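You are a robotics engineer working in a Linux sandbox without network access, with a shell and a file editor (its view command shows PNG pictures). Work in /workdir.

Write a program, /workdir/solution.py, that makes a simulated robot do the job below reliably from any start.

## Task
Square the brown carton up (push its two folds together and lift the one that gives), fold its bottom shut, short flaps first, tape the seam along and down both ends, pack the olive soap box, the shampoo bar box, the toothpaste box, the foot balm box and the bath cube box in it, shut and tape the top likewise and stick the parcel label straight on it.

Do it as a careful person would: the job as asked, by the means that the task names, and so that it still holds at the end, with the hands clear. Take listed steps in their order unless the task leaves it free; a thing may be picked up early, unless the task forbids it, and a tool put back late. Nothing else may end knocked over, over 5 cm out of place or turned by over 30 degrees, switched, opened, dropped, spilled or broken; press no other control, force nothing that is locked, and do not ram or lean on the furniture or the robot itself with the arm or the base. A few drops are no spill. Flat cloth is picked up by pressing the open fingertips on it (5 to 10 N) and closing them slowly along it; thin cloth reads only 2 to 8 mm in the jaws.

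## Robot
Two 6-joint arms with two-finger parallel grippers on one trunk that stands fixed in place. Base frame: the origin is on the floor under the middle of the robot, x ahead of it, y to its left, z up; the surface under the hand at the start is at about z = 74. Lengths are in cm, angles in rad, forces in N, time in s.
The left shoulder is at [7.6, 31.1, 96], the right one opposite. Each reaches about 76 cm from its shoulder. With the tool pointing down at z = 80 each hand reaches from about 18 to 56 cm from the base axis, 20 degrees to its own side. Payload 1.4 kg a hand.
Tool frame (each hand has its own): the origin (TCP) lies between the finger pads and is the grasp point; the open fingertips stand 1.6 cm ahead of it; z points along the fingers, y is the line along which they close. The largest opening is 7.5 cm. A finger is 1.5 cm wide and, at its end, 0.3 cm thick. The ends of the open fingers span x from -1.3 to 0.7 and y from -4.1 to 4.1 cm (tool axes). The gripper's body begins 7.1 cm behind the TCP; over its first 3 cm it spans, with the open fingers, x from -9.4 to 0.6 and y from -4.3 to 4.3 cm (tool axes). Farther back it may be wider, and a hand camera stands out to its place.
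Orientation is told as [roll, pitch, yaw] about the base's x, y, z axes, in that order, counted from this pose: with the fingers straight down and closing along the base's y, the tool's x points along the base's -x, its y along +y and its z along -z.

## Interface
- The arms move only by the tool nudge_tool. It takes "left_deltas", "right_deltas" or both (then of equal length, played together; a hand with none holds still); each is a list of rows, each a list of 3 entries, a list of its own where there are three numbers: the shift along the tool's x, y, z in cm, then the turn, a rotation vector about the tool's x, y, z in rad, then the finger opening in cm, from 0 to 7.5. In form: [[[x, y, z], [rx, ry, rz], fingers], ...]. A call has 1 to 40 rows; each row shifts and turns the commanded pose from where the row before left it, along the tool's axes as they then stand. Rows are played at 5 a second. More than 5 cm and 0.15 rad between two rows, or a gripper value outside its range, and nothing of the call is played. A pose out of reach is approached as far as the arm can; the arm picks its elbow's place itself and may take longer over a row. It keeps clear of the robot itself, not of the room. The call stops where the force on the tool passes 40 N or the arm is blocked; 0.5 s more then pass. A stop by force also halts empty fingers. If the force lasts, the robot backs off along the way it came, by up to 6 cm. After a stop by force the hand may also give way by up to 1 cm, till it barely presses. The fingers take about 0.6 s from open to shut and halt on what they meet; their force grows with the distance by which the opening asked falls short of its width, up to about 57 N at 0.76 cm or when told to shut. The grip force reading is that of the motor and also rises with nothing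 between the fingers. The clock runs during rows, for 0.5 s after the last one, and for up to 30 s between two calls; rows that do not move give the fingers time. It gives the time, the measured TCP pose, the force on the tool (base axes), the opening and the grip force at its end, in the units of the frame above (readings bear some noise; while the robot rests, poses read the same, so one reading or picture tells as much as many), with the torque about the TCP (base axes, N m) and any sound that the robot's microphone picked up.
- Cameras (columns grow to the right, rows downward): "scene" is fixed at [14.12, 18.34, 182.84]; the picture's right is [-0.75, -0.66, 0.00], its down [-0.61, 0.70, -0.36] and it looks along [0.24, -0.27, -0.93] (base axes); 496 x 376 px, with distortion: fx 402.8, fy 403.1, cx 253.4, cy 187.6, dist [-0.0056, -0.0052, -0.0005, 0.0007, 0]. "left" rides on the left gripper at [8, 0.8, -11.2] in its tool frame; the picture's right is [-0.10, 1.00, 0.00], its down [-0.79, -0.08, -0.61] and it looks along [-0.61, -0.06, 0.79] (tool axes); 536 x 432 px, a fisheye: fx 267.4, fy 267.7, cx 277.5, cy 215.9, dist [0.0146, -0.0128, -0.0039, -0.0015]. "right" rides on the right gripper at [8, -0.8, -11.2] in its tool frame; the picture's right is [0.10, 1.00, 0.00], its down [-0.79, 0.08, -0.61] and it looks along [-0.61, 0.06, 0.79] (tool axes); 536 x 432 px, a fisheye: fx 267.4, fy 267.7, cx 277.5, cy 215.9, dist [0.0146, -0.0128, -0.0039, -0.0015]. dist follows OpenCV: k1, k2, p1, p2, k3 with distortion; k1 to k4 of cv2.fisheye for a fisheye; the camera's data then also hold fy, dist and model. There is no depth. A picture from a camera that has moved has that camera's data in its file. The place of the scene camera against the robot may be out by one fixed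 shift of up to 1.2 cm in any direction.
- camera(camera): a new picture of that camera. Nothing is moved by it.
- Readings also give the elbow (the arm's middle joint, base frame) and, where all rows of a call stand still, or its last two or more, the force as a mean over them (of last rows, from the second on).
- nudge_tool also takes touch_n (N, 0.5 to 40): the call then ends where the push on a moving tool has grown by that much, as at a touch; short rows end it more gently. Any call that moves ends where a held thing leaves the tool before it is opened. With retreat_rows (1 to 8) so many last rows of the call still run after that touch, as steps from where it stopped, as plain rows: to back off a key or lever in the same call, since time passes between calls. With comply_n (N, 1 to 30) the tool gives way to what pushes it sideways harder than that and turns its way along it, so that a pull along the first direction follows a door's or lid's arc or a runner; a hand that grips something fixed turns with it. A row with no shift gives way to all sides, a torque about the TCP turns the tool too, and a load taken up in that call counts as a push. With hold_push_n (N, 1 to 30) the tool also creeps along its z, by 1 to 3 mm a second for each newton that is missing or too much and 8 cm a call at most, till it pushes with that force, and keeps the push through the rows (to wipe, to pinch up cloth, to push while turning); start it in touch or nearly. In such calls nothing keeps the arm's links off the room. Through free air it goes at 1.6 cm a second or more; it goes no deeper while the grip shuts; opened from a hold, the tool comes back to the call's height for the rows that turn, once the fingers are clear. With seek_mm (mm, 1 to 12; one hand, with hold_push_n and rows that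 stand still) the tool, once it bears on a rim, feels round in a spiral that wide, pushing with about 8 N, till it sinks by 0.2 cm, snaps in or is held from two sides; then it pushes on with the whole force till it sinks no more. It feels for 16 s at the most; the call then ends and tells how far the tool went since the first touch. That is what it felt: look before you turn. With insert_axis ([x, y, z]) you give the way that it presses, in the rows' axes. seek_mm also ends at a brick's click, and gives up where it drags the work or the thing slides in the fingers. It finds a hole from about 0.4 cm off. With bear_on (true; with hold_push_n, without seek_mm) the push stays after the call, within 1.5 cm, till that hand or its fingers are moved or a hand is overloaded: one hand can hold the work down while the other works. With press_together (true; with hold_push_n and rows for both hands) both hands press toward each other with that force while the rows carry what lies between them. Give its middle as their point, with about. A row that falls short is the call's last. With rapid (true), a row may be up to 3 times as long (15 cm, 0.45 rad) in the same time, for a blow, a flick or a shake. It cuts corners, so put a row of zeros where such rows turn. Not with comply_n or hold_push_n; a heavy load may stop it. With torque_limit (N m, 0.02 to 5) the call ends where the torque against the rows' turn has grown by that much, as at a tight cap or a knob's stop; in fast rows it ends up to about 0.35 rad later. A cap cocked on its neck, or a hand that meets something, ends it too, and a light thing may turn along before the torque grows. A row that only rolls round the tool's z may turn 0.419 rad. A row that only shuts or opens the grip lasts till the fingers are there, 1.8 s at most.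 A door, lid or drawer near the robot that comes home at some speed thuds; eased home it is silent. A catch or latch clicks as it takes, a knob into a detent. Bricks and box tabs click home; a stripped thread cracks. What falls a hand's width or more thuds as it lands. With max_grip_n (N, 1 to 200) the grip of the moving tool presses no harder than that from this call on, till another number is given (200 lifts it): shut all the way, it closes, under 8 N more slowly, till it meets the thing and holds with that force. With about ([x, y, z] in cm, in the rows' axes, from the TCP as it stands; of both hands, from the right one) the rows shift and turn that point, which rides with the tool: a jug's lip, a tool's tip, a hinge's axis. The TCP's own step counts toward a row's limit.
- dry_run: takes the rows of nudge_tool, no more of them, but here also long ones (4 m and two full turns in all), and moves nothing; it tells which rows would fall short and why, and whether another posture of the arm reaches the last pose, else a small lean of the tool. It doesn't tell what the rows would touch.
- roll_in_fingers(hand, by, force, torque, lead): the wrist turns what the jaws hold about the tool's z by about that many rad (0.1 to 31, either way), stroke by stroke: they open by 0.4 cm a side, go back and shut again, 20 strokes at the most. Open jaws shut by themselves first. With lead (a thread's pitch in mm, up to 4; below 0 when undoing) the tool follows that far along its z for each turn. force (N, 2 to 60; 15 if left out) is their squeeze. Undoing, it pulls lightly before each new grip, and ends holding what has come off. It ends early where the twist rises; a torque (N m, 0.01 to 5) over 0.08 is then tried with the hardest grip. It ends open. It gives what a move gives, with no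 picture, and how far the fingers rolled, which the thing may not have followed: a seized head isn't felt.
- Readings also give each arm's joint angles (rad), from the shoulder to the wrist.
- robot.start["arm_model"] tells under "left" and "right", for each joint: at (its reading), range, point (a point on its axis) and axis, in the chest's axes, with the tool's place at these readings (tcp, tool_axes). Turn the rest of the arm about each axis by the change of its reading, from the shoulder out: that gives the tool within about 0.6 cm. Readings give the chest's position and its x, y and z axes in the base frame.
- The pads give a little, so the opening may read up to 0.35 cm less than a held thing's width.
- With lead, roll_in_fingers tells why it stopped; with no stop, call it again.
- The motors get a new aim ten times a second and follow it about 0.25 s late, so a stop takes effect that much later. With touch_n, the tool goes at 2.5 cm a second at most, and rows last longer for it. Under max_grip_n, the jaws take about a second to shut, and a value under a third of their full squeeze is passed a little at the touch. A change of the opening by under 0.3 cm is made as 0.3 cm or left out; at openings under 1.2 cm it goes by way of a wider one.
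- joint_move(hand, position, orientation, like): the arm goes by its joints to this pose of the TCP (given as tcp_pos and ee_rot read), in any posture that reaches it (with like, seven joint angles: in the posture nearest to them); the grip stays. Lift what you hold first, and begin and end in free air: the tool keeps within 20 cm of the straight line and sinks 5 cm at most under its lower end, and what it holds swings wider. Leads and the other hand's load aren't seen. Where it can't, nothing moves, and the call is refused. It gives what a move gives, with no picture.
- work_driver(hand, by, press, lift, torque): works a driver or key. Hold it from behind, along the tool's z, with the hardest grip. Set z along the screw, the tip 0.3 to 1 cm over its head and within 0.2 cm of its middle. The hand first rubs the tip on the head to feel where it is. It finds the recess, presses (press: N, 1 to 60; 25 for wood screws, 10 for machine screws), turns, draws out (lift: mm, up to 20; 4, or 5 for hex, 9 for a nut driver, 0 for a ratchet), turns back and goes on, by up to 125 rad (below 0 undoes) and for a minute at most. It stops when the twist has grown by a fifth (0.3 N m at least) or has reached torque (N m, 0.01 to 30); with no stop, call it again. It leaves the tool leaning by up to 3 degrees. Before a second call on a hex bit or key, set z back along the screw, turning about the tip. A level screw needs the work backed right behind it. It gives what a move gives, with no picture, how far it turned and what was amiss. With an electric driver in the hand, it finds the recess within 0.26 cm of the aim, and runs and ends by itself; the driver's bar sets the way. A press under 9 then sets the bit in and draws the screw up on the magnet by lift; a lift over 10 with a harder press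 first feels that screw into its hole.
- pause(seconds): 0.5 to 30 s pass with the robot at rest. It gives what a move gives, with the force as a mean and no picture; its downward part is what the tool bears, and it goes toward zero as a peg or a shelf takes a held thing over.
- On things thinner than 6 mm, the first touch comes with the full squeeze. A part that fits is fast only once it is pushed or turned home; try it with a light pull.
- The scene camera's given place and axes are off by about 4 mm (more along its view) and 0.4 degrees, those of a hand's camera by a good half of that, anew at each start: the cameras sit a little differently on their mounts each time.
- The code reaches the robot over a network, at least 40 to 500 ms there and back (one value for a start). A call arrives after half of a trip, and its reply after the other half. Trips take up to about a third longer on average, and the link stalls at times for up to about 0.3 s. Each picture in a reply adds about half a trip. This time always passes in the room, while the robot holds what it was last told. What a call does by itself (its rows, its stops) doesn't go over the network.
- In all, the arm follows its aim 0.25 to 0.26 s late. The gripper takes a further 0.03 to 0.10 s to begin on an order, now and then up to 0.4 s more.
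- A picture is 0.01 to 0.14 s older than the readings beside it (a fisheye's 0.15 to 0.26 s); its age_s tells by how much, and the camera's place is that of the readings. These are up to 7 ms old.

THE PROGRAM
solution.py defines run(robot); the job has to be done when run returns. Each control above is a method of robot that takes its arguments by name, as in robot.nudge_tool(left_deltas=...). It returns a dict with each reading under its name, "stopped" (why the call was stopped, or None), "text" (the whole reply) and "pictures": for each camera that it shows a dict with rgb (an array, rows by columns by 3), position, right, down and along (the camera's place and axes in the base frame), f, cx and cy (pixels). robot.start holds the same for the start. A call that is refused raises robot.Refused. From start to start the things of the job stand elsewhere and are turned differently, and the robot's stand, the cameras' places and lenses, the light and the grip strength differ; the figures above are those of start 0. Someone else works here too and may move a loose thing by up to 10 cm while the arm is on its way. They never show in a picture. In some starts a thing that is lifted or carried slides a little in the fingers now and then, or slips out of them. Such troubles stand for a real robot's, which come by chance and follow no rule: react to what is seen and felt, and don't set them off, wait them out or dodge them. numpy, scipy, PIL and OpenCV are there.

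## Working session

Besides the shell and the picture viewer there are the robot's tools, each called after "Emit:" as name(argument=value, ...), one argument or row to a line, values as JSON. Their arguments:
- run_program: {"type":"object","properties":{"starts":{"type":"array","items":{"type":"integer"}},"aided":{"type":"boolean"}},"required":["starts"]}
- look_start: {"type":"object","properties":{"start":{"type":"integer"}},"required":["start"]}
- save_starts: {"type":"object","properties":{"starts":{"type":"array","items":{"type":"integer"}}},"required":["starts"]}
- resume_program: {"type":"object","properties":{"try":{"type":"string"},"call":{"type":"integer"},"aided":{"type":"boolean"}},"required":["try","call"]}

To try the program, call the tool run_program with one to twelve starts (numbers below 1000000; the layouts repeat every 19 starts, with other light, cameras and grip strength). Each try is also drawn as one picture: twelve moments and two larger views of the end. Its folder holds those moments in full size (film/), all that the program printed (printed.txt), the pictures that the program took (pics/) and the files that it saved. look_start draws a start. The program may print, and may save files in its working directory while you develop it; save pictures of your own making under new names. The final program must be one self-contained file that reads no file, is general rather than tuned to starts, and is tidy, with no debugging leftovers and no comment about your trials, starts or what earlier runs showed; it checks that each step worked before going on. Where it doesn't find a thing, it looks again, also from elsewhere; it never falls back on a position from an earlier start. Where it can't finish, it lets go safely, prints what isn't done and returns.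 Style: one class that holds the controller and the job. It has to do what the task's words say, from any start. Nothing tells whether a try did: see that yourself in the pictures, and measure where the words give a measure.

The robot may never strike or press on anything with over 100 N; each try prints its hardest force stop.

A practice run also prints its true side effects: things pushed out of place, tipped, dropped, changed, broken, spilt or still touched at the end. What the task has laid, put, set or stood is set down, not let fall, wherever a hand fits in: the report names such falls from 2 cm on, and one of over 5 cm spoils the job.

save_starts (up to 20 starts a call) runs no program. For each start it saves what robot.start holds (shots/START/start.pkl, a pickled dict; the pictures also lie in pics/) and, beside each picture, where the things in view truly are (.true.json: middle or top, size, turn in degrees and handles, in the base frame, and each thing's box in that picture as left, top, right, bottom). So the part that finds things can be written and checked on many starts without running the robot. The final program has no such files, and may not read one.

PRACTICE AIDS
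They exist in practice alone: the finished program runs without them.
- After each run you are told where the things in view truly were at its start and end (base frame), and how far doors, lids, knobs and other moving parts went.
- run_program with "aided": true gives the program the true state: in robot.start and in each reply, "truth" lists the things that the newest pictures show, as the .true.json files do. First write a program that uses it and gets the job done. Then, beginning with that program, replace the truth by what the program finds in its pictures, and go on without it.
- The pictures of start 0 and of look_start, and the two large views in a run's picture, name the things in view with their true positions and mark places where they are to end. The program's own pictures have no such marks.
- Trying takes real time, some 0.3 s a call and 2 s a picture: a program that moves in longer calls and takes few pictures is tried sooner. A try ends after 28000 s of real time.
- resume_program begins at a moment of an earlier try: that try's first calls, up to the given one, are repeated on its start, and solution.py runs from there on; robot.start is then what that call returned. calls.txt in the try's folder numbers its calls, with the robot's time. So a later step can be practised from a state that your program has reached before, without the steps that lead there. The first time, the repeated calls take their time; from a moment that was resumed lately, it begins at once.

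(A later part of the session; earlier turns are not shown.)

```bash
cd /workdir; cat src/a_head.py src/b_sight.py
```

```text
"""Makes up a flat carton, tapes its bottom, packs five boxes, tapes its top and labels it."""
import contextlib
import functools
import itertools
import re
from collections import namedtuple

import cv2
import numpy as np
from scipy import ndimage
from scipy.optimize import least_squares, minimize
from scipy.spatial.transform import Rotation

# ---- the robot (cm, N, rad; angles whose names end in _deg or that go to `turned` are degrees) ----
UP = np.array([0.0, 0.0, 1.0])
AHEAD = np.array([1.0, 0.0, 0.0])
SIDE = {"left": 1.0, "right": -1.0}
OTHER = {"left": "right", "right": "left"}
TOOL_DOWN = np.diag([-1.0, 1.0, -1.0])
LIMITS = np.array([[-2.58, 3.01], [-1.53, 2.05], [0.04, 3.05], [-1.53, 1.53], [0.04, 3.10], [-2.05, 2.05]])
STIFFNESS = np.array([80.0, 80.0, 80.0, 10.0, 10.0, 10.0]) * 100  # N cm / rad
MOST_LEAD = 11.0  # how far a command may lie beyond the tool before the arm counts as blocked
PARKED = np.array([-1.25, -0.1, 1.5, 1.35, 1.57, 0.0])
WORKING = np.array([0.0, 0.5, 1.7, 0.8, 1.57, 0.0])
SHOULDERS = {hand: np.array([6.0, 30.0 * side, 96.0]) for hand, side in SIDE.items()}
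TIP = np.array([-0.25, 0.0, 1.6])  # between the fingertips, tool axes
CAMERA = np.array([8.0, 0.0, -11.2])
TABLE = 74.0

# An arm: which side it is on, its shoulder, its true less its read joint angles, and how far its camera sits from
# its given place (tool axes).
Arm = namedtuple("Arm", "side shoulder offsets eye")
AS_READ = {hand: Arm(side, SHOULDERS[hand], np.zeros(6), np.zeros(3)) for hand, side in SIDE.items()}
# A tool pose with the finger opening, and the force that the tool is to put on things at its point `at`.
Aim = namedtuple("Aim", "p R gap push at", defaults=(None,) * 5)
Block = namedtuple("Block", "centre R half")
Load = namedtuple("Load", "balls centre weight")
# The carton: the middle of its walls; axes along its length, its width and up to the flaps that are next to be shut;
# the angle between its walls; whether the other end is shut; how far the next flaps are bent in, side by side.
Tube = namedtuple("Tube", "centre R shear shut flaps")
PLATE = Block(np.array([5.0, 0.0, 88.0]), np.eye(3), np.array([10.5, 40.5, 1.0]))  # on which the arms stand

# The postures (spin, forward, sideways) in which a hand's camera looks at the flat carton, where, and from how far.
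SIGHTINGS = ((180, 0, 0, 0, 0, 28), (120, 0, -25, 5, 6, 25), (90, 15, 0, -4, -4, 30), (90, 45, 25, 6, 0, 26),
             (150, 30, 25, 8, -4, 26), (180, -15, 0, 6, 10, 24), (210, 30, -25, 8, 12, 26), (270, 45, -25, 3, -3, 27),
             (270, 15, 0, -5, 6, 30), (240, 0, 25, 0, 0, 26), (180, 15, 0, 12, 20, 32))

# ---- the things ----
LONG, WIDE, FLAP, CARD = 11.5, 8.0, 8.0, 0.35  # the carton's half length and half width inside, a flap, the card
HINGE = (4.7, 5.1)  # the creases of the short and the long flaps, from the middle of the walls
CARTON = ("carton", "walls", "short flaps", "long flaps")
BOXES = {"olive soap box": (8.2, 5.4, 3.0), "shampoo bar box": (5.8, 5.6, 3.0), "toothpaste box": (12.5, 3.6, 3.0),
         "foot balm box": (5.2, 5.0, 3.6), "bath cube box": (8.5, 4.6, 3.2)}
# Where the boxes go, in this order: how far toward the carton's left end, on which side of its middle, the inner
# edge's distance from that, how far the box leans when it is let go, and on how high a box it lies.
PLACES = {"shampoo bar box": (-7.3, 1, 1.0, 24, 0), "foot balm box": (-7.5, -1, 0.7, 14, 0),
          "olive soap box": (1.0, 1, 1.1, 22, 0), "bath cube box": (0.8, -1, 0.7, 12, 0),
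          "toothpaste box": (-3.5, 1, 1.6, 12, 3.0)}
GUN_GRIP = np.array([-5.6, -1.66, -0.3])  # in the gun's axes: x to its nose, y to its roll, z off its side plate
GUN_ROLLER = np.array([14.15, -4.8, 0.0])
GUN_BALLS = np.array([(x, -1.66, 0, 1.8) for x in (-14, -11.5, -9)] + [(14.15, -4.8, z, 1.2) for z in (-1.7, 0, 1.7)]
                     + [(3.7 + 2.6 * np.cos(a), 1.05 + 2.6 * np.sin(a), 0, 2.8) for a in np.arange(6) * np.pi / 3]
                     + [(10.5, -3.3, z, 1.6) for z in (-1.4, 1.4)])
# Where the carton lies or stands, and its yaw: to be squared up, for its short flaps, for the tape, to be packed.
SITES = {"flat": (44.5, -11.0, -101), "fold": (41.0, -4.0, -90), "tape": (40.5, -7.0, -31), "pack": (40.0, 0.0, -41)}
LABEL = (11.4, 7.6, 0.02)


class Trouble(Exception):
    """A step that could not be done."""


class NoWay(Trouble):
    """A step for which the arms have no posture; nothing has been moved."""


def unit(v):
    v = np.asarray(v, float)
    return v / np.linalg.norm(v, axis=-1, keepdims=True)


def turned(axis, degrees):
    return cv2.Rodrigues(unit(axis) * np.radians(degrees))[0]


def rotvec(R):
    return Rotation.from_matrix(R).as_rotvec()


def heading(degrees):
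    return np.array([np.cos(np.radians(degrees)), np.sin(np.radians(degrees)), 0.0])


def bearing(v):
    return float(np.degrees(np.arctan2(v[1], v[0])))


def wrapped(degrees, period=360.0):
    return (degrees + period / 2) % period - period / 2


def frame(z, x):
    """Axes with this z, and x as near the given one as can be."""
    z = unit(z)
    x = unit(np.asarray(x, float) - np.dot(x, z) * z)
    return np.column_stack([x, np.cross(z, x), z])


def leaning(toward, degrees, x):
    """Axes of a tool that points down, but by so many degrees toward a level direction."""
    return frame(unit(toward) * np.sin(np.radians(degrees)) - UP * np.cos(np.radians(degrees)), x)


def tilted(spin, forward, sideways, ahead=AHEAD):
    """Axes of a tool with its x spun from a level direction, that points so far along it and to the left of it."""
    down = frame(-UP, turned(UP, spin) @ ahead)
    return turned(ahead, sideways) @ turned(np.cross(ahead, UP), forward) @ down


def blended(a, b, t):
    return a @ cv2.Rodrigues(rotvec(a.T @ b) * t)[0]


def graded(values, best=0.0, per=np.inf):
    """Values to choose from, each with a cost that grows away from the best."""
    return [(abs(value - best) / per, value) for value in values]


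def choices(*lists):
    return sorted(((sum(cost for cost, _ in pick), tuple(value for _, value in pick))
                   for pick in itertools.product(*lists)), key=lambda choice: choice[0])


FLAP_POSTURES = choices(graded(range(90, 271, 15), 180, 300), graded(range(0, 51, 10), 40, 50),
                        graded(range(-45, 46, 15), 0, 60))


def fingertip(point, R, gap=None, push=None, at=TIP):
    """The aim that puts the tool's point `at` on `point`."""
    return Aim(np.asarray(point, float) - R @ at, R, gap, push, at)


def dot(a, b):
    return np.sum(a * b, axis=-1)


def inverse_kinematics(arm, p, R):
    """Joint angles for tool poses, and how far they are from any limit (below zero: out of reach)."""
    s, x, z = arm.side, R[..., 0], R[..., 2]
    w = p - 4.4 * x - 16.62 * z - arm.shoulder
    swing = np.arctan2(w[..., 1], w[..., 0])
    out = np.stack([np.cos(swing), np.sin(swing), 0 * swing], -1)
    pitch = (np.arctan2(dot(z, out), z[..., 2]) + np.pi / 2) % (2 * np.pi) - np.pi / 2
    r = dot(w, out) - 2.0 - 7.4 * np.sin(pitch)
    h = w[..., 2] - 7.4 * np.cos(pitch)
    upper, fore, crank = 26.4, np.hypot(6.0, 24.5), np.arctan2(6.0, 24.5)
    span = np.hypot(r, h)
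    bend = np.arccos(np.clip((span ** 2 - upper ** 2 - fore ** 2) / (2 * upper * fore), -1, 1))
    shoulder = np.arctan2(r, h) - np.arctan2(fore * np.sin(bend), upper + fore * np.cos(bend))
    across = np.cos(pitch)[..., None] * out - np.sin(pitch)[..., None] * UP
    q = np.stack([-s * swing, shoulder, bend + crank, pitch - shoulder - bend - crank,
                  np.arccos(np.clip(-s * dot(z, np.cross(UP, out)), -1, 1)),
                  -s * np.arctan2(dot(np.cross(across, x), z), dot(across, x))], -1) - arm.offsets
    stretch = np.minimum((upper + fore - span) / 10, 0.64 * (q[..., 2] - crank) * np.abs(q[..., 2] - crank))
    stops = np.minimum(q - LIMITS[:, 0], LIMITS[:, 1] - q).min(-1)
    return q, np.minimum.reduce([stops, stretch, np.sin(q[..., 4]) - 0.12])


def chain(arm, q):
    """Points and axes of the six joints, and the tool's pose, for joint angles."""
    s, q = arm.side, (q + arm.offsets)[..., None]
    swing = -s * q[..., 0, :]
    out = np.concatenate([np.cos(swing), np.sin(swing), 0 * swing], -1)
    side = np.cross(UP, out)

    def along(angle):
        return np.sin(angle) * out + np.cos(angle) * UP

    fore = q[..., 1, :] + q[..., 2, :]
    pitch = fore + q[..., 3, :]
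    base = arm.shoulder + 0 * out
    shoulder = base + 2 * out
    elbow = shoulder + 26.4 * along(q[..., 1, :])
    knuckle = elbow + 24.5 * along(fore) - 6 * along(fore + np.pi / 2)
    wrist = knuckle + 7.4 * along(pitch)
    across = along(pitch + np.pi / 2)
    z = -s * np.cos(q[..., 4, :]) * side + np.sin(q[..., 4, :]) * along(pitch)
    x = np.cos(q[..., 5, :]) * across - s * np.sin(q[..., 5, :]) * np.cross(z, across)
    points = np.stack([base, shoulder, elbow, knuckle, wrist, wrist], -2)
    axes = np.stack([-s * UP + 0 * out, side, side, side, -s * across, -s * z], -2)
    return points, axes, wrist + 4.4 * x + 16.62 * z, np.stack([x, np.cross(z, x), z], -1)


def joint_torques(arm, q, point, force):
    points, axes = chain(arm, q)[:2]
    return np.cross(axes, point - points) @ force


def hand_balls(gap):
    """The gripper with its camera as balls (x, y, z, radius) in tool axes."""
    balls = [(-4.4, 0, z, 3.0) for z in (-11.5, -14.5, -17.5)]
    balls += [(x, y, -8.0, 1.6) for x in (-7.9, -5.6, -3.2, -0.9) for y in (-3.3, -1.1, 1.1, 3.3)]
    balls += [(9.0, 0, -11.7, 1.8), (6.5, 0, -12.5, 1.2), (4.0, 0, -13.0, 1.5), (1.2, 0, -13.5, 1.9)]
    for z, back, thick in ((1.3, -1.1, 0.4), (0.2, -1.9, 0.7), (-1.0, -3.0, 1.0), (-2.4, -4.3, 1.5),
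                           (-4.0, -5.9, 2.3), (-5.6, -8.6, 3.0)):
        r = thick / 2
        for x in np.linspace(back + r, 0.6 - r, 2 if z > 0 else 3):
            balls += [(x, side * (gap / 2 + r), z, r) for side in (-1, 1)]
    return np.array(balls)


def arm_balls(arm, q, tool):
    """Centres and radii of balls that cover an arm and what is given in its tool axes."""
    points, axes, p, R = chain(arm, q)
    shoulder, elbow, knuckle, wrist = (points[..., k, :] for k in (1, 2, 3, 4))
    outward = arm.side * axes[..., 4, :]
    crank = np.cross(unit(knuckle - elbow), axes[..., 2, :])
    links = [(shoulder + (elbow - shoulder) * t, 4.5) for t in (0.4, 0.6, 0.8, 1.0)]
    links += [(elbow + (knuckle - elbow) * t + crank * 5 * (1 - t), 4.0) for t in (0.15, 0.35, 0.55, 0.7, 0.85, 1.0)]
    links += [(wrist, 3.7), (wrist + 4.0 * outward, 3.9), (wrist + 7.0 * outward, 3.9)]
    centres = np.concatenate([np.stack([c for c, _ in links], -2),
                              p[..., None, :] + tool[:, :3] @ np.swapaxes(R, -1, -2)], -2)
    return centres, np.concatenate([[r for _, r in links], tool[:, 3]])


def block_distance(block, points):
    beyond = np.abs((points - block.centre) @ block.R) - block.half
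    return np.linalg.norm(np.maximum(beyond, 0), axis=-1) + np.minimum(beyond.max(-1), 0)


def side_of(tube, k):
    """The middle of a wall's upper crease, and the way out of the wall. Sides 0 and 2 are the carton's ends."""
    slant = heading(tube.shear)
    sign = 1 if k < 2 else -1
    out = sign * (np.array([0.0, 1.0, 0.0]) if k % 2 else np.cross(slant, UP))
    middle = sign * (WIDE * slant if k % 2 else LONG * AHEAD) + out * CARD / 2
    return tube.centre + tube.R @ (middle + HINGE[k % 2] * UP), tube.R @ out


def flap_of(tube, k, bent=None, end=1):
    """A flap at the upper end (1) or the lower one (-1)."""
    crease, out = side_of(tube, k)
    axis = end * tube.R[:, 2]
    R = turned(np.cross(out, axis), tube.flaps[k] if bent is None else bent) @ frame(axis, out)
    crease = crease + (1 - end) * HINGE[k % 2] * axis
    return Block(crease + R[:, 2] * FLAP / 2, R, np.array([CARD / 2, (WIDE, LONG)[k % 2] - CARD, FLAP / 2]))


def panels(tube):
    """The four walls, the four lower flaps and the four upper ones."""
    walls = [Block(crease - HINGE[k % 2] * tube.R[:, 2], frame(tube.R[:, 2], out),
                   np.array([CARD / 2, (WIDE, LONG)[k % 2], HINGE[k % 2]]))
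             for k, (crease, out) in enumerate(side_of(tube, k) for k in range(4))]
    return walls + [flap_of(tube, k, 90 * tube.shut, -1) for k in range(4)] + [flap_of(tube, k) for k in range(4)]


def corners(blocks):
    signs = np.array(list(itertools.product((-1, 1), repeat=3)))
    return np.vstack([block.centre + (signs * block.half) @ block.R.T for block in blocks])


def on_table(tube, lift=0.0):
    return tube._replace(centre=tube.centre + (TABLE + lift - corners(panels(tube))[:, 2].min()) * UP)


def tumbled(tube):
    """The other ways in which a carton can rest when it has rolled over its long edges."""
    return [on_table(tube._replace(R=turned(tube.R[:, 0], angle) @ tube.R)) for angle in (90, 180, 270)]


def part_shut(tube):
    """A standing carton with its upper flaps at each stage of being shut."""
    first, second = (bent if 50 < bent < 105 else 90 for bent in tube.flaps[::2])
    stages = [(0, 0, 0, 0), (first, 0, second, 0), (90, 50, 90, 0), (90, 0, 90, 50), (90, 50, 90, 50), (90, 90, 90, 90)]
    return [on_table(tube._replace(flaps=flaps)) for flaps in stages]


def outline(blocks, step=2.0):
    """Points along all edges of these blocks."""
    points = []
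    for block in blocks:
        for axis in range(3):
            line = np.linspace(-1, 1, int(2 * block.half[axis] / step) + 2)
            grid = np.meshgrid(*(line if k == axis else (-1, 1) for k in range(3)))
            points.append(block.centre + (np.stack(grid, -1).reshape(-1, 3) * block.half) @ block.R.T)
    return np.vstack(points)


# ---- pictures ----
# A picture: its tint (log of red and of blue over green) and its light (log), both against the table's grey;
# the camera's place, axes (columns: right, down, along) and lens; the balls that cover the robot's arms.
View = namedtuple("View", "tint light position R lens balls")
TINTS = {"card": (0.21, -0.32), "tape": (0.42, -0.60), "handle": (-0.30, 0.32), "olive soap box": (-0.38, -0.41),
         "shampoo bar box": (-0.44, -0.04), "foot balm box": (0.52, -0.70), "bath cube box": (0.26, 0.47)}
SHEET = Block(np.array([8.6, 0.0, 86.1]), turned([0, 1, 0], 35.6), np.array([0.1, 21.0, 14.85]))  # the leaflet


def developed(picture, balls):
    logs = np.log(cv2.GaussianBlur(np.asarray(picture["rgb"], np.float32), (0, 0), 0.6) + 6)
    tint, light = logs[..., [0, 2]] - logs[..., [1]], logs.mean(-1)
    pale = (light > 3.9) & (np.abs(tint - [0.05, -0.07]).max(-1) < 0.16)
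    counts, reds, blues = np.histogram2d(*tint[pale].T, bins=60, range=[[-0.3, 0.3]] * 2)
    red, blue = np.unravel_index(ndimage.gaussian_filter(counts, 1.5).argmax(), counts.shape)
    tint -= np.array([reds[red], blues[blue]], np.float32) + 0.005
    grey = pale & (np.abs(tint).max(-1) < 0.04)
    u, _, v = np.linalg.svd(np.column_stack([picture[axis] for axis in ("right", "down", "along")]))
    lens = (np.array([picture["f"], picture.get("fy", picture["f"])]), np.array([picture["cx"], picture["cy"]]),
< truncated lines 308-335 >
...ocal = np.concatenate([flat * np.sin(r) / r, np.cos(r)] if fisheye else [flat, 1 + 0 * r], -1)
        flat = flat + (pixels - through_lens(view.lens, local)) / focal
    return unit(local) @ view.R.T


def at_height(view, pixels, z):
    lines = sight_lines(view, np.asarray(pixels, float))
    return view.position + lines * (z - view.position[2]) / np.minimum(lines[..., 2:], -0.05)


def sampled(image, pixels, outside=0.0):
    return ndimage.map_coordinates(image, np.moveaxis(pixels[..., ::-1], -1, 0), order=1, cval=outside)


def likeness(view, colour):
    """How much each pixel has of a colour, from 0 to 1."""
    if colour == "white":
        return np.clip((view.light - 0.05) / 0.3, 0, 1) * (np.abs(view.tint).max(-1) < 0.22)
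    if colour == "pale":
        steps, size = np.uint8(np.clip(60 * view.light + 180, 0, 255)), 161 if view.lens[3] else 45
        around = np.maximum(cv2.medianBlur(steps, size), cv2.morphologyEx(steps, cv2.MORPH_OPEN, np.ones((size // 2,) * 2)))
        shade = np.clip(((np.float32(steps) - around) / 60 - 0.05) / 0.25, 0, 1) * (np.abs(view.tint).max(-1) < 0.16)
        return cv2.morphologyEx(shade, cv2.MORPH_CLOSE, np.ones((size // 30 * 2 + 1,) * 2))
    if colour == "print":
        paper = np.float32(likeness(view, "white"))
        sheet = cv2.morphologyEx(paper, cv2.MORPH_CLOSE, cv2.getStructuringElement(cv2.MORPH_ELLIPSE, (21, 21)))
        return sheet * np.clip(cv2.GaussianBlur(sheet - paper, (0, 0), 12) / 0.08 - 0.6, 0, 1)
    if colour == "dark":
        return np.clip((-0.3 - view.light) / 0.5, 0, 1)
    tint = np.array(TINTS[colour], np.float32)
    share = view.tint @ tint / (tint @ tint)
    astray = np.abs(view.tint @ [-tint[1], tint[0]]) / (tint @ tint) / np.maximum(share, 0.5)
    return np.clip(1.25 * share - 0.15, 0, 1) * np.clip(2.2 - 4 * astray, 0, 1)


def first_hits(blocks, eye, lines):
    """For each sight line: how far it goes, the block that it meets (-1: none), and the normal of that face."""
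    centres, axes, halves = (np.array(part) for part in zip(*blocks))
    origins = np.einsum("mi,mij->mj", eye - centres, axes)
    ways = np.einsum("ni,mij->nmj", lines, axes) + 1e-12
    spans = np.abs(halves / ways)
    entries = -origins / ways - spans
    far = entries.max(-1)
    far[(far > (entries + 2 * spans).min(-1)) | (far < 0)] = 1e4
    rows, met = np.arange(len(lines)), far.argmin(1)
    return far[rows, met], np.where(far[rows, met] < 1e4, met, -1), axes[met, :, entries[rows, met].argmax(-1)]


def in_sight(view, points, screens=()):
    """Which points lie in the picture and are hidden neither by the arms nor by these blocks."""
    pixels, off = project(view, points), points - view.position
    far, size = np.linalg.norm(off, axis=1), np.array(view.light.shape[::-1])
    seen = (pixels > 3).all(1) & (pixels < size - 4).all(1) & (off @ view.R[:, 2] > 0.45 * far)
    centres, radii = view.balls[:, :3] - view.position, view.balls[:, 3]
    ahead = unit(off) @ centres.T
    seen &= ~((ahead > 0) & (ahead < far[:, None]) & (dot(centres, centres) - ahead ** 2 < radii ** 2)).any(1)
    return seen & (first_hits(screens, view.position, unit(off))[0] > far - 0.3) if len(screens) else seen


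def visible_edges(view, blocks, colours, screens):
    """Points on the edges that show: their blocks, their places in them, the way across each edge in the picture,
    and whether that way leads out of the block's colour."""
    owners, places, ways = [], [], []
    for owner, block in enumerate(blocks):
        step = 5 * np.linalg.norm(block.centre - view.position) / view.lens[0][0]
        for axis in np.flatnonzero(block.half > 0.3 * step):
            count = int(min(2 * block.half[axis] / step + 2, 24))
            grid = np.meshgrid(*(np.linspace(-1, 1, 2 * count + 1)[1::2] if k == axis else (-1, 1) for k in range(3)))
            places.append(np.stack(grid, -1).reshape(-1, 3))
            owners += [owner] * 4 * count
            ways += [block.R[:, axis]] * 4 * count
    owners, places = np.array(owners), np.vstack(places)
    points = placed(blocks, owners, places)
    pixels, far = project(view, points), np.linalg.norm(points - view.position, axis=1)
    along = project(view, points + 0.1 * np.array(ways)) - pixels
    across = unit(along[:, ::-1] * [1, -1] + 1e-9)
    (far_a, a, face_a), (far_b, b, face_b) = (
        first_hits(blocks, view.position, sight_lines(view, pixels + side * 0.3 * across)) for side in (1, -1))
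    kinds = np.array([*colours, ""])
    rim = (kinds[a] == kinds[owners]) != (kinds[b] == kinds[owners])
    fold = (a >= 0) & (b >= 0) & ((np.abs(dot(face_a, face_b)) < 0.9) | (np.abs(far_a - far_b) > 1.5))
    keep = (rim | fold) & (np.minimum(far_a, far_b) > far - 0.6) & in_sight(view, points, screens)
    return owners[keep], places[keep], (across * np.where(kinds[a] == kinds[owners], -1, 1)[:, None])[keep], rim[keep]


def placed(blocks, owners, places):
    centres, axes, halves = (np.array(part)[owners] for part in zip(*blocks))
    return centres + np.einsum("nij,nj->ni", axes, places * halves)


Fit = namedtuple("Fit", "values covariance support count")


def fit_edges(model, colours, mean, spread, screens=(), folds=0.5, rounds=5):
    """The values at which a model's edges lie on those of a picture. `model` gives the view and blocks of these
    colours for any values, which are known beforehand by their mean and spread."""
    values = mean = np.asarray(mean, float)
    prior, shades = np.diag(np.square(spread)), {colour: likeness(model(mean)[0], colour) for colour in set(colours)}
    steps, known = 0.02 * np.sqrt(np.diag(prior)), np.linalg.inv(prior)
    for level in np.geomspace(1.0, 0.06, rounds):
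        view, blocks = model(values)
        owners, places, across, rim = visible_edges(view, blocks, colours, screens)
        if len(owners) < 8:
            return Fit(mean, prior, 0.0, 0)
        points = placed(blocks, owners, places)
        pixels, far = project(view, points), np.median(np.linalg.norm(points - view.position, axis=1))
        shifts = [model(values + step) for step in np.diag(steps)]
        levers = np.column_stack([dot(project(v, placed(b, owners, places)) - pixels, across) for v, b in shifts]) / steps
        widths = np.clip(level * np.sqrt(dot(levers @ prior, levers)), 1.0, 25.0)
        offsets = np.arange(-int(2.5 * widths.max()) - 3, int(2.5 * widths.max()) + 3.1, 0.5)
        line = pixels[:, None] + offsets[:, None] * across[:, None]
        strength = np.abs(ndimage.gaussian_filter1d(sampled(view.light, line), 1.5, order=1))
        strength = folds * strength / (strength + 0.04) * (strength / ndimage.maximum_filter1d(strength + 1e-6, 7)) ** 2
        for colour, shade in shades.items():
            mine = rim & (np.array(colours)[owners] == colour)
            fall = np.maximum(-ndimage.gaussian_filter1d(sampled(shade, line[mine]), 2.0, order=1), 0)
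            strength[mine] = np.minimum(fall / 0.11, 1.3) ** 2 + 0.4 * strength[mine]
        change = np.zeros(len(mean))
        for narrowing in np.geomspace(1.0, 0.4, 8):
            width = np.maximum(widths * narrowing, 0.9)[:, None]
            mass = strength ** 2 * np.exp(-0.5 * ((offsets - (levers @ change)[:, None]) / width) ** 2)
            total = mass.sum(1) + 1e-9
            weights = total / (total + 0.8) / (1.5 * (width[:, 0] ** 2 + 0.2))
            covariance = np.linalg.inv(levers.T * weights @ levers + known)
            change = covariance @ (levers.T @ (weights * (mass @ offsets) / total) + known @ (mean - values))
        values = values + change
        near = np.abs(offsets - (levers @ change)[:, None]) < max(1.1, 0.17 * view.lens[0][0] / far)
        support, count = np.minimum((strength * near).max(1), 0.7)[rim].sum() / 0.7 / max(rim.sum(), 1), int(rim.sum())
    return Fit(values, covariance, support, count)


def level_block(x, y, z, size, yaw=0.0):
    return Block(np.array([x, y, z], float), turned(UP, yaw), np.array(size, float) / 2)


def moved(blocks, x, y, yaw, z=0.0):
    R = turned(UP, yaw)
    return [Block(R @ block.centre + [x, y, z], R @ block.R, block.half) for block in blocks]


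def looks_of(name):
    """A thing's parts by colour, from the lowest up, as it lies at the origin."""
    if name == "toothpaste box":
        return [("pale", [level_block(0, 0, TABLE + BOXES[name][2], (*BOXES[name][:2], 0.02))])]
    if name in BOXES:
        return [(name, bulk_of(name))]
    if name == "gun":
        roll, hub = ([level_block(3.7, 1.05, z, (wide, 0.27 * wide, high), yaw) for yaw in range(0, 180, 30)]
                     for wide, z, high in ((10.4, 76.9, 4.9), (6.9, 79.4, 0.1)))
        handle = [level_block(-8.9, -1.66, 76.9, size) for size in ((12.8, 2.2, 2.5), (12.8, 1.4, 3.3))]
        return [("handle", handle), ("tape", roll), ("handle", hub)]
    if name == "feeder":
        return [("dark", [level_block(2.6, 0, 77.7, (11.8, 12, 7.4))]), ("white", [level_block(0, 0, 81.5, LABEL)])]
    if name == "label":
        return [("white", [level_block(0, 0, TABLE + 2 * HINGE[1] + CARD, LABEL)])]
    if name == "leaflet":
        return [("print", [SHEET])]
    return [("card", [level_block(0, 0, 74.5, (39, 26, 1.0))])]


def bulk_of(name):
    """The room that a thing takes up, as it lies at the origin."""
    if name in BOXES:
        return [level_block(0, 0, TABLE + BOXES[name][2] / 2, BOXES[name])]
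    if name == "leaflet":
        return [Block(np.array([8.6, 0.0, 86.1]), turned([0, 1, 0], 35.6), np.array([1.8, 22.5, 17.0]))]
    nose = [level_block(11.5, -3.6, 76.9, (7.6, 4.0, 5.8), -20)] if name == "gun" else []
    return [block for _, blocks in looks_of(name) for block in blocks][:8] + nose


def onto(view, points, z):
    """Where the sight lines to these points meet a level plane."""
    return view.position + (points - view.position) * (z - view.position[2]) / (points[..., 2:] - view.position[2])


def from_above(view, image, z, middle, reach, screens):
    """A picture laid onto a level plane, three pixels a centimetre, and where the table is in sight through it."""
    across = np.arange(-reach, reach, 1 / 3)
    points = np.stack(np.broadcast_arrays(middle[0] + across, middle[1] + across[:, None], z), -1)
    seen = in_sight(view, onto(view, points[1::3, 1::3].reshape(-1, 3), TABLE), screens).reshape(len(points[1::3]), -1)
    seen = cv2.resize(seen.astype(np.float32), points.shape[:2], interpolation=cv2.INTER_NEAREST)
    return cv2.remap(image.astype(np.float32), project(view, points).astype(np.float32), None, cv2.INTER_LINEAR), seen


def search(view, parts, middle, reach, yaws, screens, askew=180):
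    """Where within reach of a place a thing's parts best match a picture: how well, and the thing's x, y and yaw.
    It faces the robot to within `askew` degrees."""
    z = parts[-1][1][0].centre[2]

    def shadows(blocks, yaw):
        return [onto(view, corners([block]), z)[:, :2] - middle for block in moved(blocks, *middle, yaw)]

    radius = int(max(np.abs(shadows(blocks, yaw)).max() for _, blocks in parts for yaw in yaws)) + 3
    across = np.arange(-reach - radius, reach + radius, 1 / 3)
    bearings = np.degrees(np.arctan2(middle[1] + across[:, None], middle[0] + across))
    nearness = np.hypot(across[:, None], across) / reach
    layers = [from_above(view, likeness(view, colour), z, middle, reach + radius, screens) for colour, _ in parts]
    found = []
    for yaw in yaws:
        score, masks = 0, np.zeros((len(parts), 6 * radius + 1, 6 * radius + 1), np.uint8)
        for mask, (_, blocks) in zip(masks, parts):
            for shadow in shadows(blocks, yaw):
                cv2.fillConvexPoly(mask, cv2.convexHull(np.int32(24 * (shadow + radius))), 1, shift=3)
        for k, (shade, seen) in enumerate(layers):
            ring = cv2.dilate(masks[k], cv2.getStructuringElement(cv2.MORPH_ELLIPSE, (11, 11)))
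            alike = masks[[j > k or colour == parts[k][0] for j, (colour, _) in enumerate(parts)]]
            for sign, kernel in ((1, masks[k] & ~masks[k + 1:].any(0)), (-1, ring & ~alike.any(0))):
                total, weight = (cv2.filter2D(layer, -1, np.float32(kernel / max(kernel.sum(), 1)), borderType=cv2.BORDER_CONSTANT)
                                 for layer in (shade * seen, seen))
                score = score + sign * (total + 0.02 * (1 - sign)) / (weight + 0.04) * np.clip(2.5 * weight, 0, 1)
        score *= (np.abs(wrapped(bearings - yaw)) <= askew) * (nearness <= 1) * (1 - 0.1 * nearness ** 2)
        row, column = np.unravel_index(score.argmax(), score.shape)
        found.append((float(score.max()) / len(parts), middle[0] + across[column], middle[1] + across[row], yaw))
    return max(found)


def table_outline(view, known):
    """The corners of what shows of the table, or is known to lie on it."""
    grey = (np.abs(cv2.GaussianBlur(view.tint, (0, 0), 1.5)).max(-1) < 0.035) & (np.abs(view.light + 0.13) < 0.35)
    shade, seen = from_above(view, grey, TABLE, (45, -10), 70, ())
    regions = ndimage.label(ndimage.binary_opening(shade * seen > 0.5, iterations=5))[0]
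    largest = regions == 1 + np.bincount(regions.ravel())[1:].argmax()
    return cv2.convexHull(np.float32([*np.argwhere(largest)[:, ::-1] / 3 + [45 - 70, -10 - 70], *known]))


def shadow_of(view, blocks):
    """The pixels of the scene camera that these blocks cover."""
    mask = np.zeros(view.light.shape, np.uint8)
    for outline_ in project(view, corners(blocks)).reshape(-1, 8, 2):
        cv2.fillConvexPoly(mask, cv2.convexHull(np.int32(8 * outline_)), 1, shift=3)
    return mask


def card_evidence(view, others):
    """For each pixel of the scene camera: 1 where it shows the carton, -1 where it does not, 0 where there is no telling."""
    hidden = cv2.dilate(shadow_of(view, others), np.ones((5, 5), np.uint8))
    for pixel, ball in zip(project(view, view.balls[:, :3]), view.balls):
        size = view.lens[0][0] * ball[3] / max((ball[:3] - view.position) @ view.R[:, 2], 10)
        cv2.circle(hidden, tuple(np.int32(pixel).tolist()), int(size), 1, -1)
    coloured = np.clip(np.linalg.norm(view.tint, axis=-1) / 0.1 - 2.2, 0, 1)
    return np.float32(2 * np.maximum(likeness(view, "card"), 0.75 * coloured) - 1) * (1 - hidden)


def match_carton(view, evidence, tube, reach):
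    """Shifts a carton by up to `reach` to where it covers most of the evidence. Gives that sum, and the carton."""
    mask = shadow_of(view, panels(tube))
    x, y, wide, high = cv2.boundingRect(mask)
    if not wide:
        return -np.inf, tube
    slack = int(reach * view.lens[0][0] / np.linalg.norm(tube.centre - view.position))
    window = np.pad(evidence, slack)[y:y + high + 2 * slack, x:x + wide + 2 * slack]
    _, best, _, shift = cv2.minMaxLoc(cv2.matchTemplate(window, np.float32(mask[y:y + high, x:x + wide]), cv2.TM_CCORR))
    return best, tube._replace(centre=at_height(view, project(view, tube.centre) + shift - slack, tube.centre[2]))
```

```bash
cd /workdir; cat src/c_motion.py
```

```text
class CartonPacker:
    """The controller of the two arms, and the job."""

    def __init__(self, robot):
        self.robot = robot
        self.last = robot.start
        self.random = np.random.default_rng(1)
        self.held, self.carrying = dict.fromkeys(SIDE), dict.fromkeys(SIDE)
        self.arms = dict(AS_READ)
        self.aim, self.sent = {}, {}
        for hand in SIDE:
            self.take_up(hand, float(self.last[hand + "_finger_gap"]))
        self.blocks = {"robot": [Block(np.array([0.0, 0.0, 80.0]), np.eye(3), np.array([16.0, 40.0, 10.0])),
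                                 Block(np.array([-7.0, 0.0, 140.0]), np.eye(3), np.array([5.0, 5.0, 50.0]))]}
        self.carton = self.table = self.spots = self.gun_home = None
        self.poses, self.packed = {}, []
        self.tries = 0

    # ---------------------------------------------------------------- moving the arms

    def read_joints(self, hand):
        R = Rotation.from_euler("xyz", self.last[hand + "_ee_rot"]).as_matrix() @ TOOL_DOWN
        return inverse_kinematics(AS_READ[hand], np.array(self.last[hand + "_tcp_pos"], float), R)[0]

    def pose(self, hand):
        """The tool's pose, as far as it is known."""
        return chain(self.arms[hand], self.read_joints(hand))[2:]

    def point(self, hand, at=TIP):
        p, R = self.pose(hand)
        return p + R @ at

    def opening(self, hand):
        return float(self.last[hand + "_finger_gap"])

    def take_up(self, hand, gap):
        """Go on from where the hand stands."""
        self.aim[hand] = Aim(*self.pose(hand), gap, np.zeros(3), TIP)
        self.sent[hand] = self.command(hand, self.aim[hand])

    def command(self, hand, aim):
        """The pose to ask for, so that the soft joints give the aim under its push and the held weight."""
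        arm, load, torque = self.arms[hand], self.held[hand], np.zeros(6)
        q = inverse_kinematics(arm, aim.p, aim.R)[0]
        if aim.push is not None and np.any(aim.push):
            torque += joint_torques(arm, q, aim.p + aim.R @ (TIP if aim.at is None else aim.at), aim.push)
        if load:
            torque += joint_torques(arm, q, aim.p + aim.R @ load.centre, load.weight * UP)
        if torque.any():
            torque *= min(1.0, MOST_LEAD / max(np.linalg.norm(chain(arm, q + torque / STIFFNESS)[2] - aim.p), 1.0))
        return chain(AS_READ[hand], q + torque / STIFFNESS)[2:]

    def felt(self, hand, at=TIP):
        """The force that the tool puts on things at its point `at`, from how far the joints have given."""
        arm, load, q, (p, R) = self.arms[hand], self.held[hand], self.read_joints(hand), self.pose(hand)
        torque = (inverse_kinematics(AS_READ[hand], *self.sent[hand])[0] - q) * STIFFNESS
        if load:
            torque -= joint_torques(arm, q, p + R @ load.centre, load.weight * UP)
        trust = 1 / np.array([50.0, 50.0, 50.0, 8.0, 8.0, 8.0])
        levers = joint_torques(arm, q, p + R @ at, np.eye(3))
        return np.linalg.lstsq(levers * trust[:, None], torque * trust, rcond=None)[0]

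    def completed(self, hand, path):
        """The path from the present aim on, with what each aim leaves open filled in."""
        full = [self.aim[hand]]
        for aim in [path] if isinstance(path, Aim) else path:
            before = full[-1]
            full.append(Aim(before.p if aim.p is None else np.asarray(aim.p, float),
                            before.R if aim.R is None else aim.R,
                            before.gap if aim.gap is None else aim.gap,
                            np.zeros(3) if aim.push is None else np.asarray(aim.push, float),
                            before.at if aim.at is None else aim.at))
        return full

    @staticmethod
    def between(a, b, t):
        R = blended(a.R, b.R, t)
        point = (1 - t) * (a.p + a.R @ b.at) + t * (b.p + b.R @ b.at)
        return Aim(point - R @ b.at, R, b.gap, (1 - t) * a.push + t * b.push, b.at)

    def move(self, left=None, right=None, step=3.0, turn=0.11, rest=0, **options):
        """Takes one hand or both through their aims, leg by leg together."""
        paths = {hand: self.completed(hand, path) for hand, path in (("left", left), ("right", right))
                 if path is not None}
        legs = max(len(path) for path in paths.values()) - 1
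        counts = np.ones(legs, int)
        for hand, path in paths.items():
            path += [path[-1]] * (legs + 1 - len(path))
            poses = [self.sent[hand]] + [self.command(hand, aim) for aim in path[1:]]
            for k, (a, b) in enumerate(zip(poses, poses[1:])):
                size = max(np.linalg.norm(b[0] - a[0]) / step, np.linalg.norm(rotvec(a[1].T @ b[1])) / turn)
                counts[k] = max(counts[k], int(np.ceil(size - 1e-6)))
        rows = {}
        for hand, path in paths.items():
            aims = [self.between(a, b, (k + 1) / n) for a, b, n in zip(path, path[1:], counts) for k in range(n)]
            rows[hand] = [(aim, self.command(hand, aim)) for aim in aims + [aims[-1]] * rest]
            if min(self.reach(hand, *zip(*(pose for _, pose in rows[hand]))), self.solved(hand, aims)[1].min()) < -0.005:
                raise Trouble(f"the {hand} arm does not reach far enough")
        for first in range(0, int(counts.sum()) + rest, 40):
            if self.play({hand: r[first:first + 40] for hand, r in rows.items()}, options):
                return False
        return True

    def play(self, rows, options):
        """One call of the robot. Tells whether it ended early."""
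        deltas = {}
        for hand, steps in rows.items():
            p, R = self.sent[hand]
            deltas[hand + "_deltas"] = []
            for aim, (next_p, next_R) in steps:
                shift, twist = R.T @ (next_p - p), rotvec(R.T @ next_R)
                shift *= min(1.0, 4.95 / max(np.linalg.norm(shift), 1e-9))
                twist *= min(1.0, 0.149 / max(np.linalg.norm(twist), 1e-9))
                deltas[hand + "_deltas"].append([shift.tolist(), twist.tolist(), min(float(aim.gap), 7.5)])
                p, R = p + R @ shift, R @ Rotation.from_rotvec(twist).as_matrix()
            self.aim[hand], self.sent[hand] = steps[-1][0], (p, R)
        self.last = self.robot.nudge_tool(**deltas, **options)
        short = "out of reach" in self.last["text"]
        if short or self.last["stopped"]:
            for hand in rows:
                self.take_up(hand, self.aim[hand].gap)
        if short:
            raise Trouble("a move fell short: " + re.search(r".*out of reach.*", self.last["text"]).group())
        for hand in rows:
            if self.carrying[hand] and f"({hand} hand): the held thing left" in (self.last["stopped"] or ""):
                name, self.held[hand], self.carrying[hand] = self.carrying[hand][0], None, None
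                self.take_up(hand, self.aim[hand].gap)
                raise Trouble(f"the {name} has slipped out of the fingers")
        return bool(self.last["stopped"])

    def wait(self, seconds):
        self.last = self.robot.pause(seconds=seconds)

    def fingers(self, hand, gap, rest=3, **options):
        self.move(**{hand: self.aim[hand]._replace(gap=gap)}, rest=rest, **options)

    def shifted(self, hand, by, gap=None):
        """The present aim, shifted and without its push."""
        return Aim(self.aim[hand].p + by, self.aim[hand].R, gap)

    # ---------------------------------------------------------------- keeping clear of things

    def tool_balls(self, hand, gap=None):
        load = self.held[hand]
        if load:
            return np.vstack([hand_balls(self.opening(hand)), load.balls])
        return hand_balls(self.aim[hand].gap if gap is None else gap)

    def solved(self, hand, aims):
        """The joint angles for these aims, and how far they are from any limit."""
        return inverse_kinematics(self.arms[hand], np.array([aim.p for aim in aims]), np.array([aim.R for aim in aims]))

    @staticmethod
    def reach(hand, places, axes):
        """How far from any limit these commands keep."""
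        return inverse_kinematics(AS_READ[hand], np.array(places), np.array(axes))[1].min()

    def joints(self, hand):
        return self.solved(hand, [self.aim[hand]])[0][0]

    def arms_apart(self, hand, q, other_q, gap=None, other_gap=None):
        mine, my_radii = arm_balls(self.arms[hand], q, self.tool_balls(hand, gap))
        its, its_radii = arm_balls(self.arms[OTHER[hand]], other_q, self.tool_balls(OTHER[hand], other_gap))
        squares = (dot(mine, mine)[..., :, None] + dot(its, its)[..., None, :]
                   - 2 * mine @ np.swapaxes(its, -1, -2))
        return (np.sqrt(np.maximum(squares, 0)) - my_radii[:, None] - its_radii).min((-1, -2)) - 1.5

    def clearance(self, hand, q, gap=None, ignore=()):
        """The least distance of the arm at these joint angles from the table, the things and the robot."""
        centres, radii = arm_balls(self.arms[hand], q, self.tool_balls(hand, gap))
        distance = np.full(centres.shape[:-1], 99.0) if "table" in ignore else centres[..., 2] - TABLE
        for name, blocks in self.blocks.items():
            if name not in ignore:
                for block in blocks:
                    distance = np.minimum(distance, block_distance(block, centres))
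        least = (distance - radii).min(-1)
        own = np.linalg.norm(centres[..., 13:, None, :] - centres[..., None, :8, :], axis=-1)
        least = np.minimum(least, (own - radii[13:, None] - radii[:8]).min((-1, -2)) + 1.0)
        if "arm" not in ignore:
            least = np.minimum(least, self.arms_apart(hand, q, self.joints(OTHER[hand]), gap))
        return least

    def rate(self, hand, aims, ignore=(), gap=None):
        """How well the arm reaches all these aims (rad), and how clear it keeps there (cm)."""
        q, margins = self.solved(hand, aims)
        reach = margins.min()
        if len(q) > 1 and np.abs(np.diff(q[:, 3:], axis=0)).max() > 2.0:
            reach = -1.0
        if reach < 0.02:
            return reach, -99.0
        if any(aim.push is not None for aim in aims):
            reach = min(reach, self.reach(hand, *zip(*(self.command(hand, aim) for aim in aims))))
        return reach, self.clearance(hand, q, aims[0].gap if gap is None else gap, ignore).min()

    def ranked(self, hand, plan, options, ignore=(), need=0.3, enough=2.5, count=1):
        """The options whose aims, as `plan` gives them, cost least, are well reached and keep clear."""
        found = []
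        for cost, option in options:
            if len(found) == count and -cost <= found[-1][0]:
                break
            aims = plan(hand, *option)
            reach, clear = self.rate(hand, aims, ignore)
            if reach > 0.03 and clear >= need:
                found.append((-cost - 4 * max(0.25 - reach, 0) - 0.5 * max(enough - clear, 0), option, aims))
                found = sorted(found, key=lambda f: -f[0])[:count]
        return found

    def choose(self, hands, plan, options, what, **rules):
        """The best hand and option."""
        found = [(score, hand, option) for hand in hands
                 for score, option, _ in self.ranked(hand, plan, options, **rules)]
        if not found:
            raise NoWay(f"there is no way to {what}")
        print("   choose", what, re.sub(r"np.float64.([-0-9]+(.[0-9]{1,2})?)[0-9]*.", r"\1", str(found)))  #dbg
        return max(found, key=lambda f: f[0])[1:]

    def choose_pair(self, plan, options, what, ignore=(), count=12, **rules):
        """An option for each hand, such that the arms keep apart while they go through them together."""
        options = options if isinstance(options, dict) else dict.fromkeys(SIDE, options)
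        found = {hand: [(score, option, self.solved(hand, aims)[0], aims[0].gap) for score, option, aims in
                        self.ranked(hand, plan, options[hand], (*ignore, "arm"), count=count, **rules)] for hand in SIDE}
        best, best_score = None, -np.inf
        for left, right in itertools.product(found["left"], found["right"]):
            if left[0] + right[0] > best_score:
                apart = self.arms_apart("left", left[2], right[2], left[3], right[3]).min()
                score = left[0] + right[0] - 0.5 * max(2.0 - apart, 0)
                if apart > 0 and score > best_score:
                    best, best_score = {"left": left[1], "right": right[1]}, score
        if not best:
            raise NoWay(f"there is no way to {what}")
        print("   pair", what, round(best_score, 2), best, [F(self.rate(h, plan(h, *best[h]), (*ignore, "arm")), 2) for h in SIDE])  #dbg
        return best

    def route(self, hand, goal, gap, ignore):
        """Joint angles of a free way from where the arm is to the goal."""
        start = self.joints(hand)
        at_ends = self.clearance(hand, np.array([start, goal]), gap, ignore)

        def line(a, b):
            return np.linspace(a, b, int(np.abs(b - a).max() / 0.04) + 2)

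        def free(a, b):
            q = line(a, b)
            off = np.abs(q[:, None] - np.array([start, goal])).max(-1)
            need = np.minimum(3.0, (at_ends - 0.3 + 4 * off).min(-1))
            return bool(np.all(self.clearance(hand, q, gap, ignore) >= need))

        if free(start, goal):
            return line(start, goal)
        usual = np.array([[-1.6, -0.9, 0.3, -9, 0.3, -9], [1.3, 1.2, 2.4, 9, 2.8, 9], start, goal])
        low = np.maximum(LIMITS[:, 0] + 0.05, usual.min(0))
        high = np.minimum(LIMITS[:, 1] - 0.05, usual.max(0) + 0.15)
        trees = [[(start, None)], [(goal, None)]]
        for k in range(1500):
            tree, facing = trees[k % 2], trees[1 - k % 2]
            target = self.random.uniform(low, high)
            if k % 4 < 2:
                near = tree[self.random.integers(len(tree))][0]
                target = np.clip(near + self.random.normal([0, -0.25, -0.1, 0.1, 0, 0], 0.25), low, high)
            parent = min(tree, key=lambda node: np.linalg.norm(node[0] - target))
            q = parent[0] + (target - parent[0]) * min(1.0, 0.7 / np.linalg.norm(target - parent[0]))
            if not free(parent[0], q):
                continue
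            tree.append((q, parent))
            across = min(facing, key=lambda node: np.linalg.norm(node[0] - q))
            if free(q, across[0]):
                halves = []
                for node in (tree[-1], across)[::1 if k % 2 == 0 else -1]:
                    halves.append([])
                    while node:
                        halves[-1].append(node[0])
                        node = node[1]
                way = np.vstack([line(a, b)[:-1] for a, b in itertools.pairwise(halves[0][::-1] + halves[1])] + [goal])
                for _ in range(30):
                    a, b = sorted(self.random.integers(len(way), size=2))
                    if b > a + 2 and free(way[a], way[b]):
                        way = np.vstack([way[:a], line(way[a], way[b]), way[b + 1:]])
                return way
        raise Trouble(f"the {hand} arm finds no free way")

    def paced(self, hand, way, count=None):
        """So many joint angles along a way that the tool goes evenly, a row each."""
        p, R = chain(self.arms[hand], way)[2:]
        turns = np.linalg.norm(rotvec(np.swapaxes(R[:-1], 1, 2) @ R[1:]), axis=1)
        sizes = np.maximum.reduce([np.linalg.norm(np.diff(p, axis=0), axis=1) / 3.8, turns / 0.125,
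                                   np.abs(np.diff(way, axis=0)).max(1) / 0.2])
        gone = np.concatenate([[0], np.cumsum(sizes + 1e-6)])
        marks = np.linspace(0, gone[-1], (count or int(gone[-1]) + 1) + 1)[1:]
        return np.column_stack([np.interp(marks, gone, angles) for angles in way.T])

    def travel(self, left=None, right=None, ignore=(), rest=0):
        """Takes one hand or both through free air to their aims."""
        aims = {hand: self.completed(hand, aim)[-1] for hand, aim in (("left", left), ("right", right))
                if aim is not None}
        goals = {}
        for hand, aim in aims.items():
            goals[hand], margin = inverse_kinematics(self.arms[hand], aim.p, aim.R)
            if margin < 0:
                raise Trouble(f"the {hand} arm does not reach far enough")
        gaps = {hand: max(aim.gap, self.aim[hand].gap) for hand, aim in aims.items()}
        both = len(aims) == 2
        ways = {hand: self.route(hand, goals[hand], gaps[hand], tuple(ignore) + ("arm",) * both) for hand in aims}
        count = max(len(self.paced(hand, way)) for hand, way in ways.items())
        ways = {hand: self.paced(hand, way, count) for hand, way in ways.items()}
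        if both:
            apart = self.arms_apart("left", ways["left"], ways["right"])
            if apart.min() < min(3.0, apart[0] - 0.3, apart[-1] - 0.3):
                order = sorted(aims, key=lambda h: -self.arms_apart(h, goals[h], self.joints(OTHER[h])))
                for hand in order:
                    self.travel(**{hand: aims[hand]}, ignore=ignore, rest=rest)
                return
        paths = {hand: [Aim(p, R, aims[hand].gap, None, np.zeros(3)) for p, R in zip(*chain(self.arms[hand], way)[2:])]
                 for hand, way in ways.items()}
        if not self.move(**paths, step=4.9, turn=0.148, rest=rest):
            raise Trouble("an arm met something on its way")

    def park(self, *hands):
        away = [hand for hand in hands or SIDE if np.abs(self.joints(hand) - PARKED).max() > 0.1]
        if away:
            self.travel(**{hand: Aim(*chain(self.arms[hand], PARKED)[2:]) for hand in away})
```

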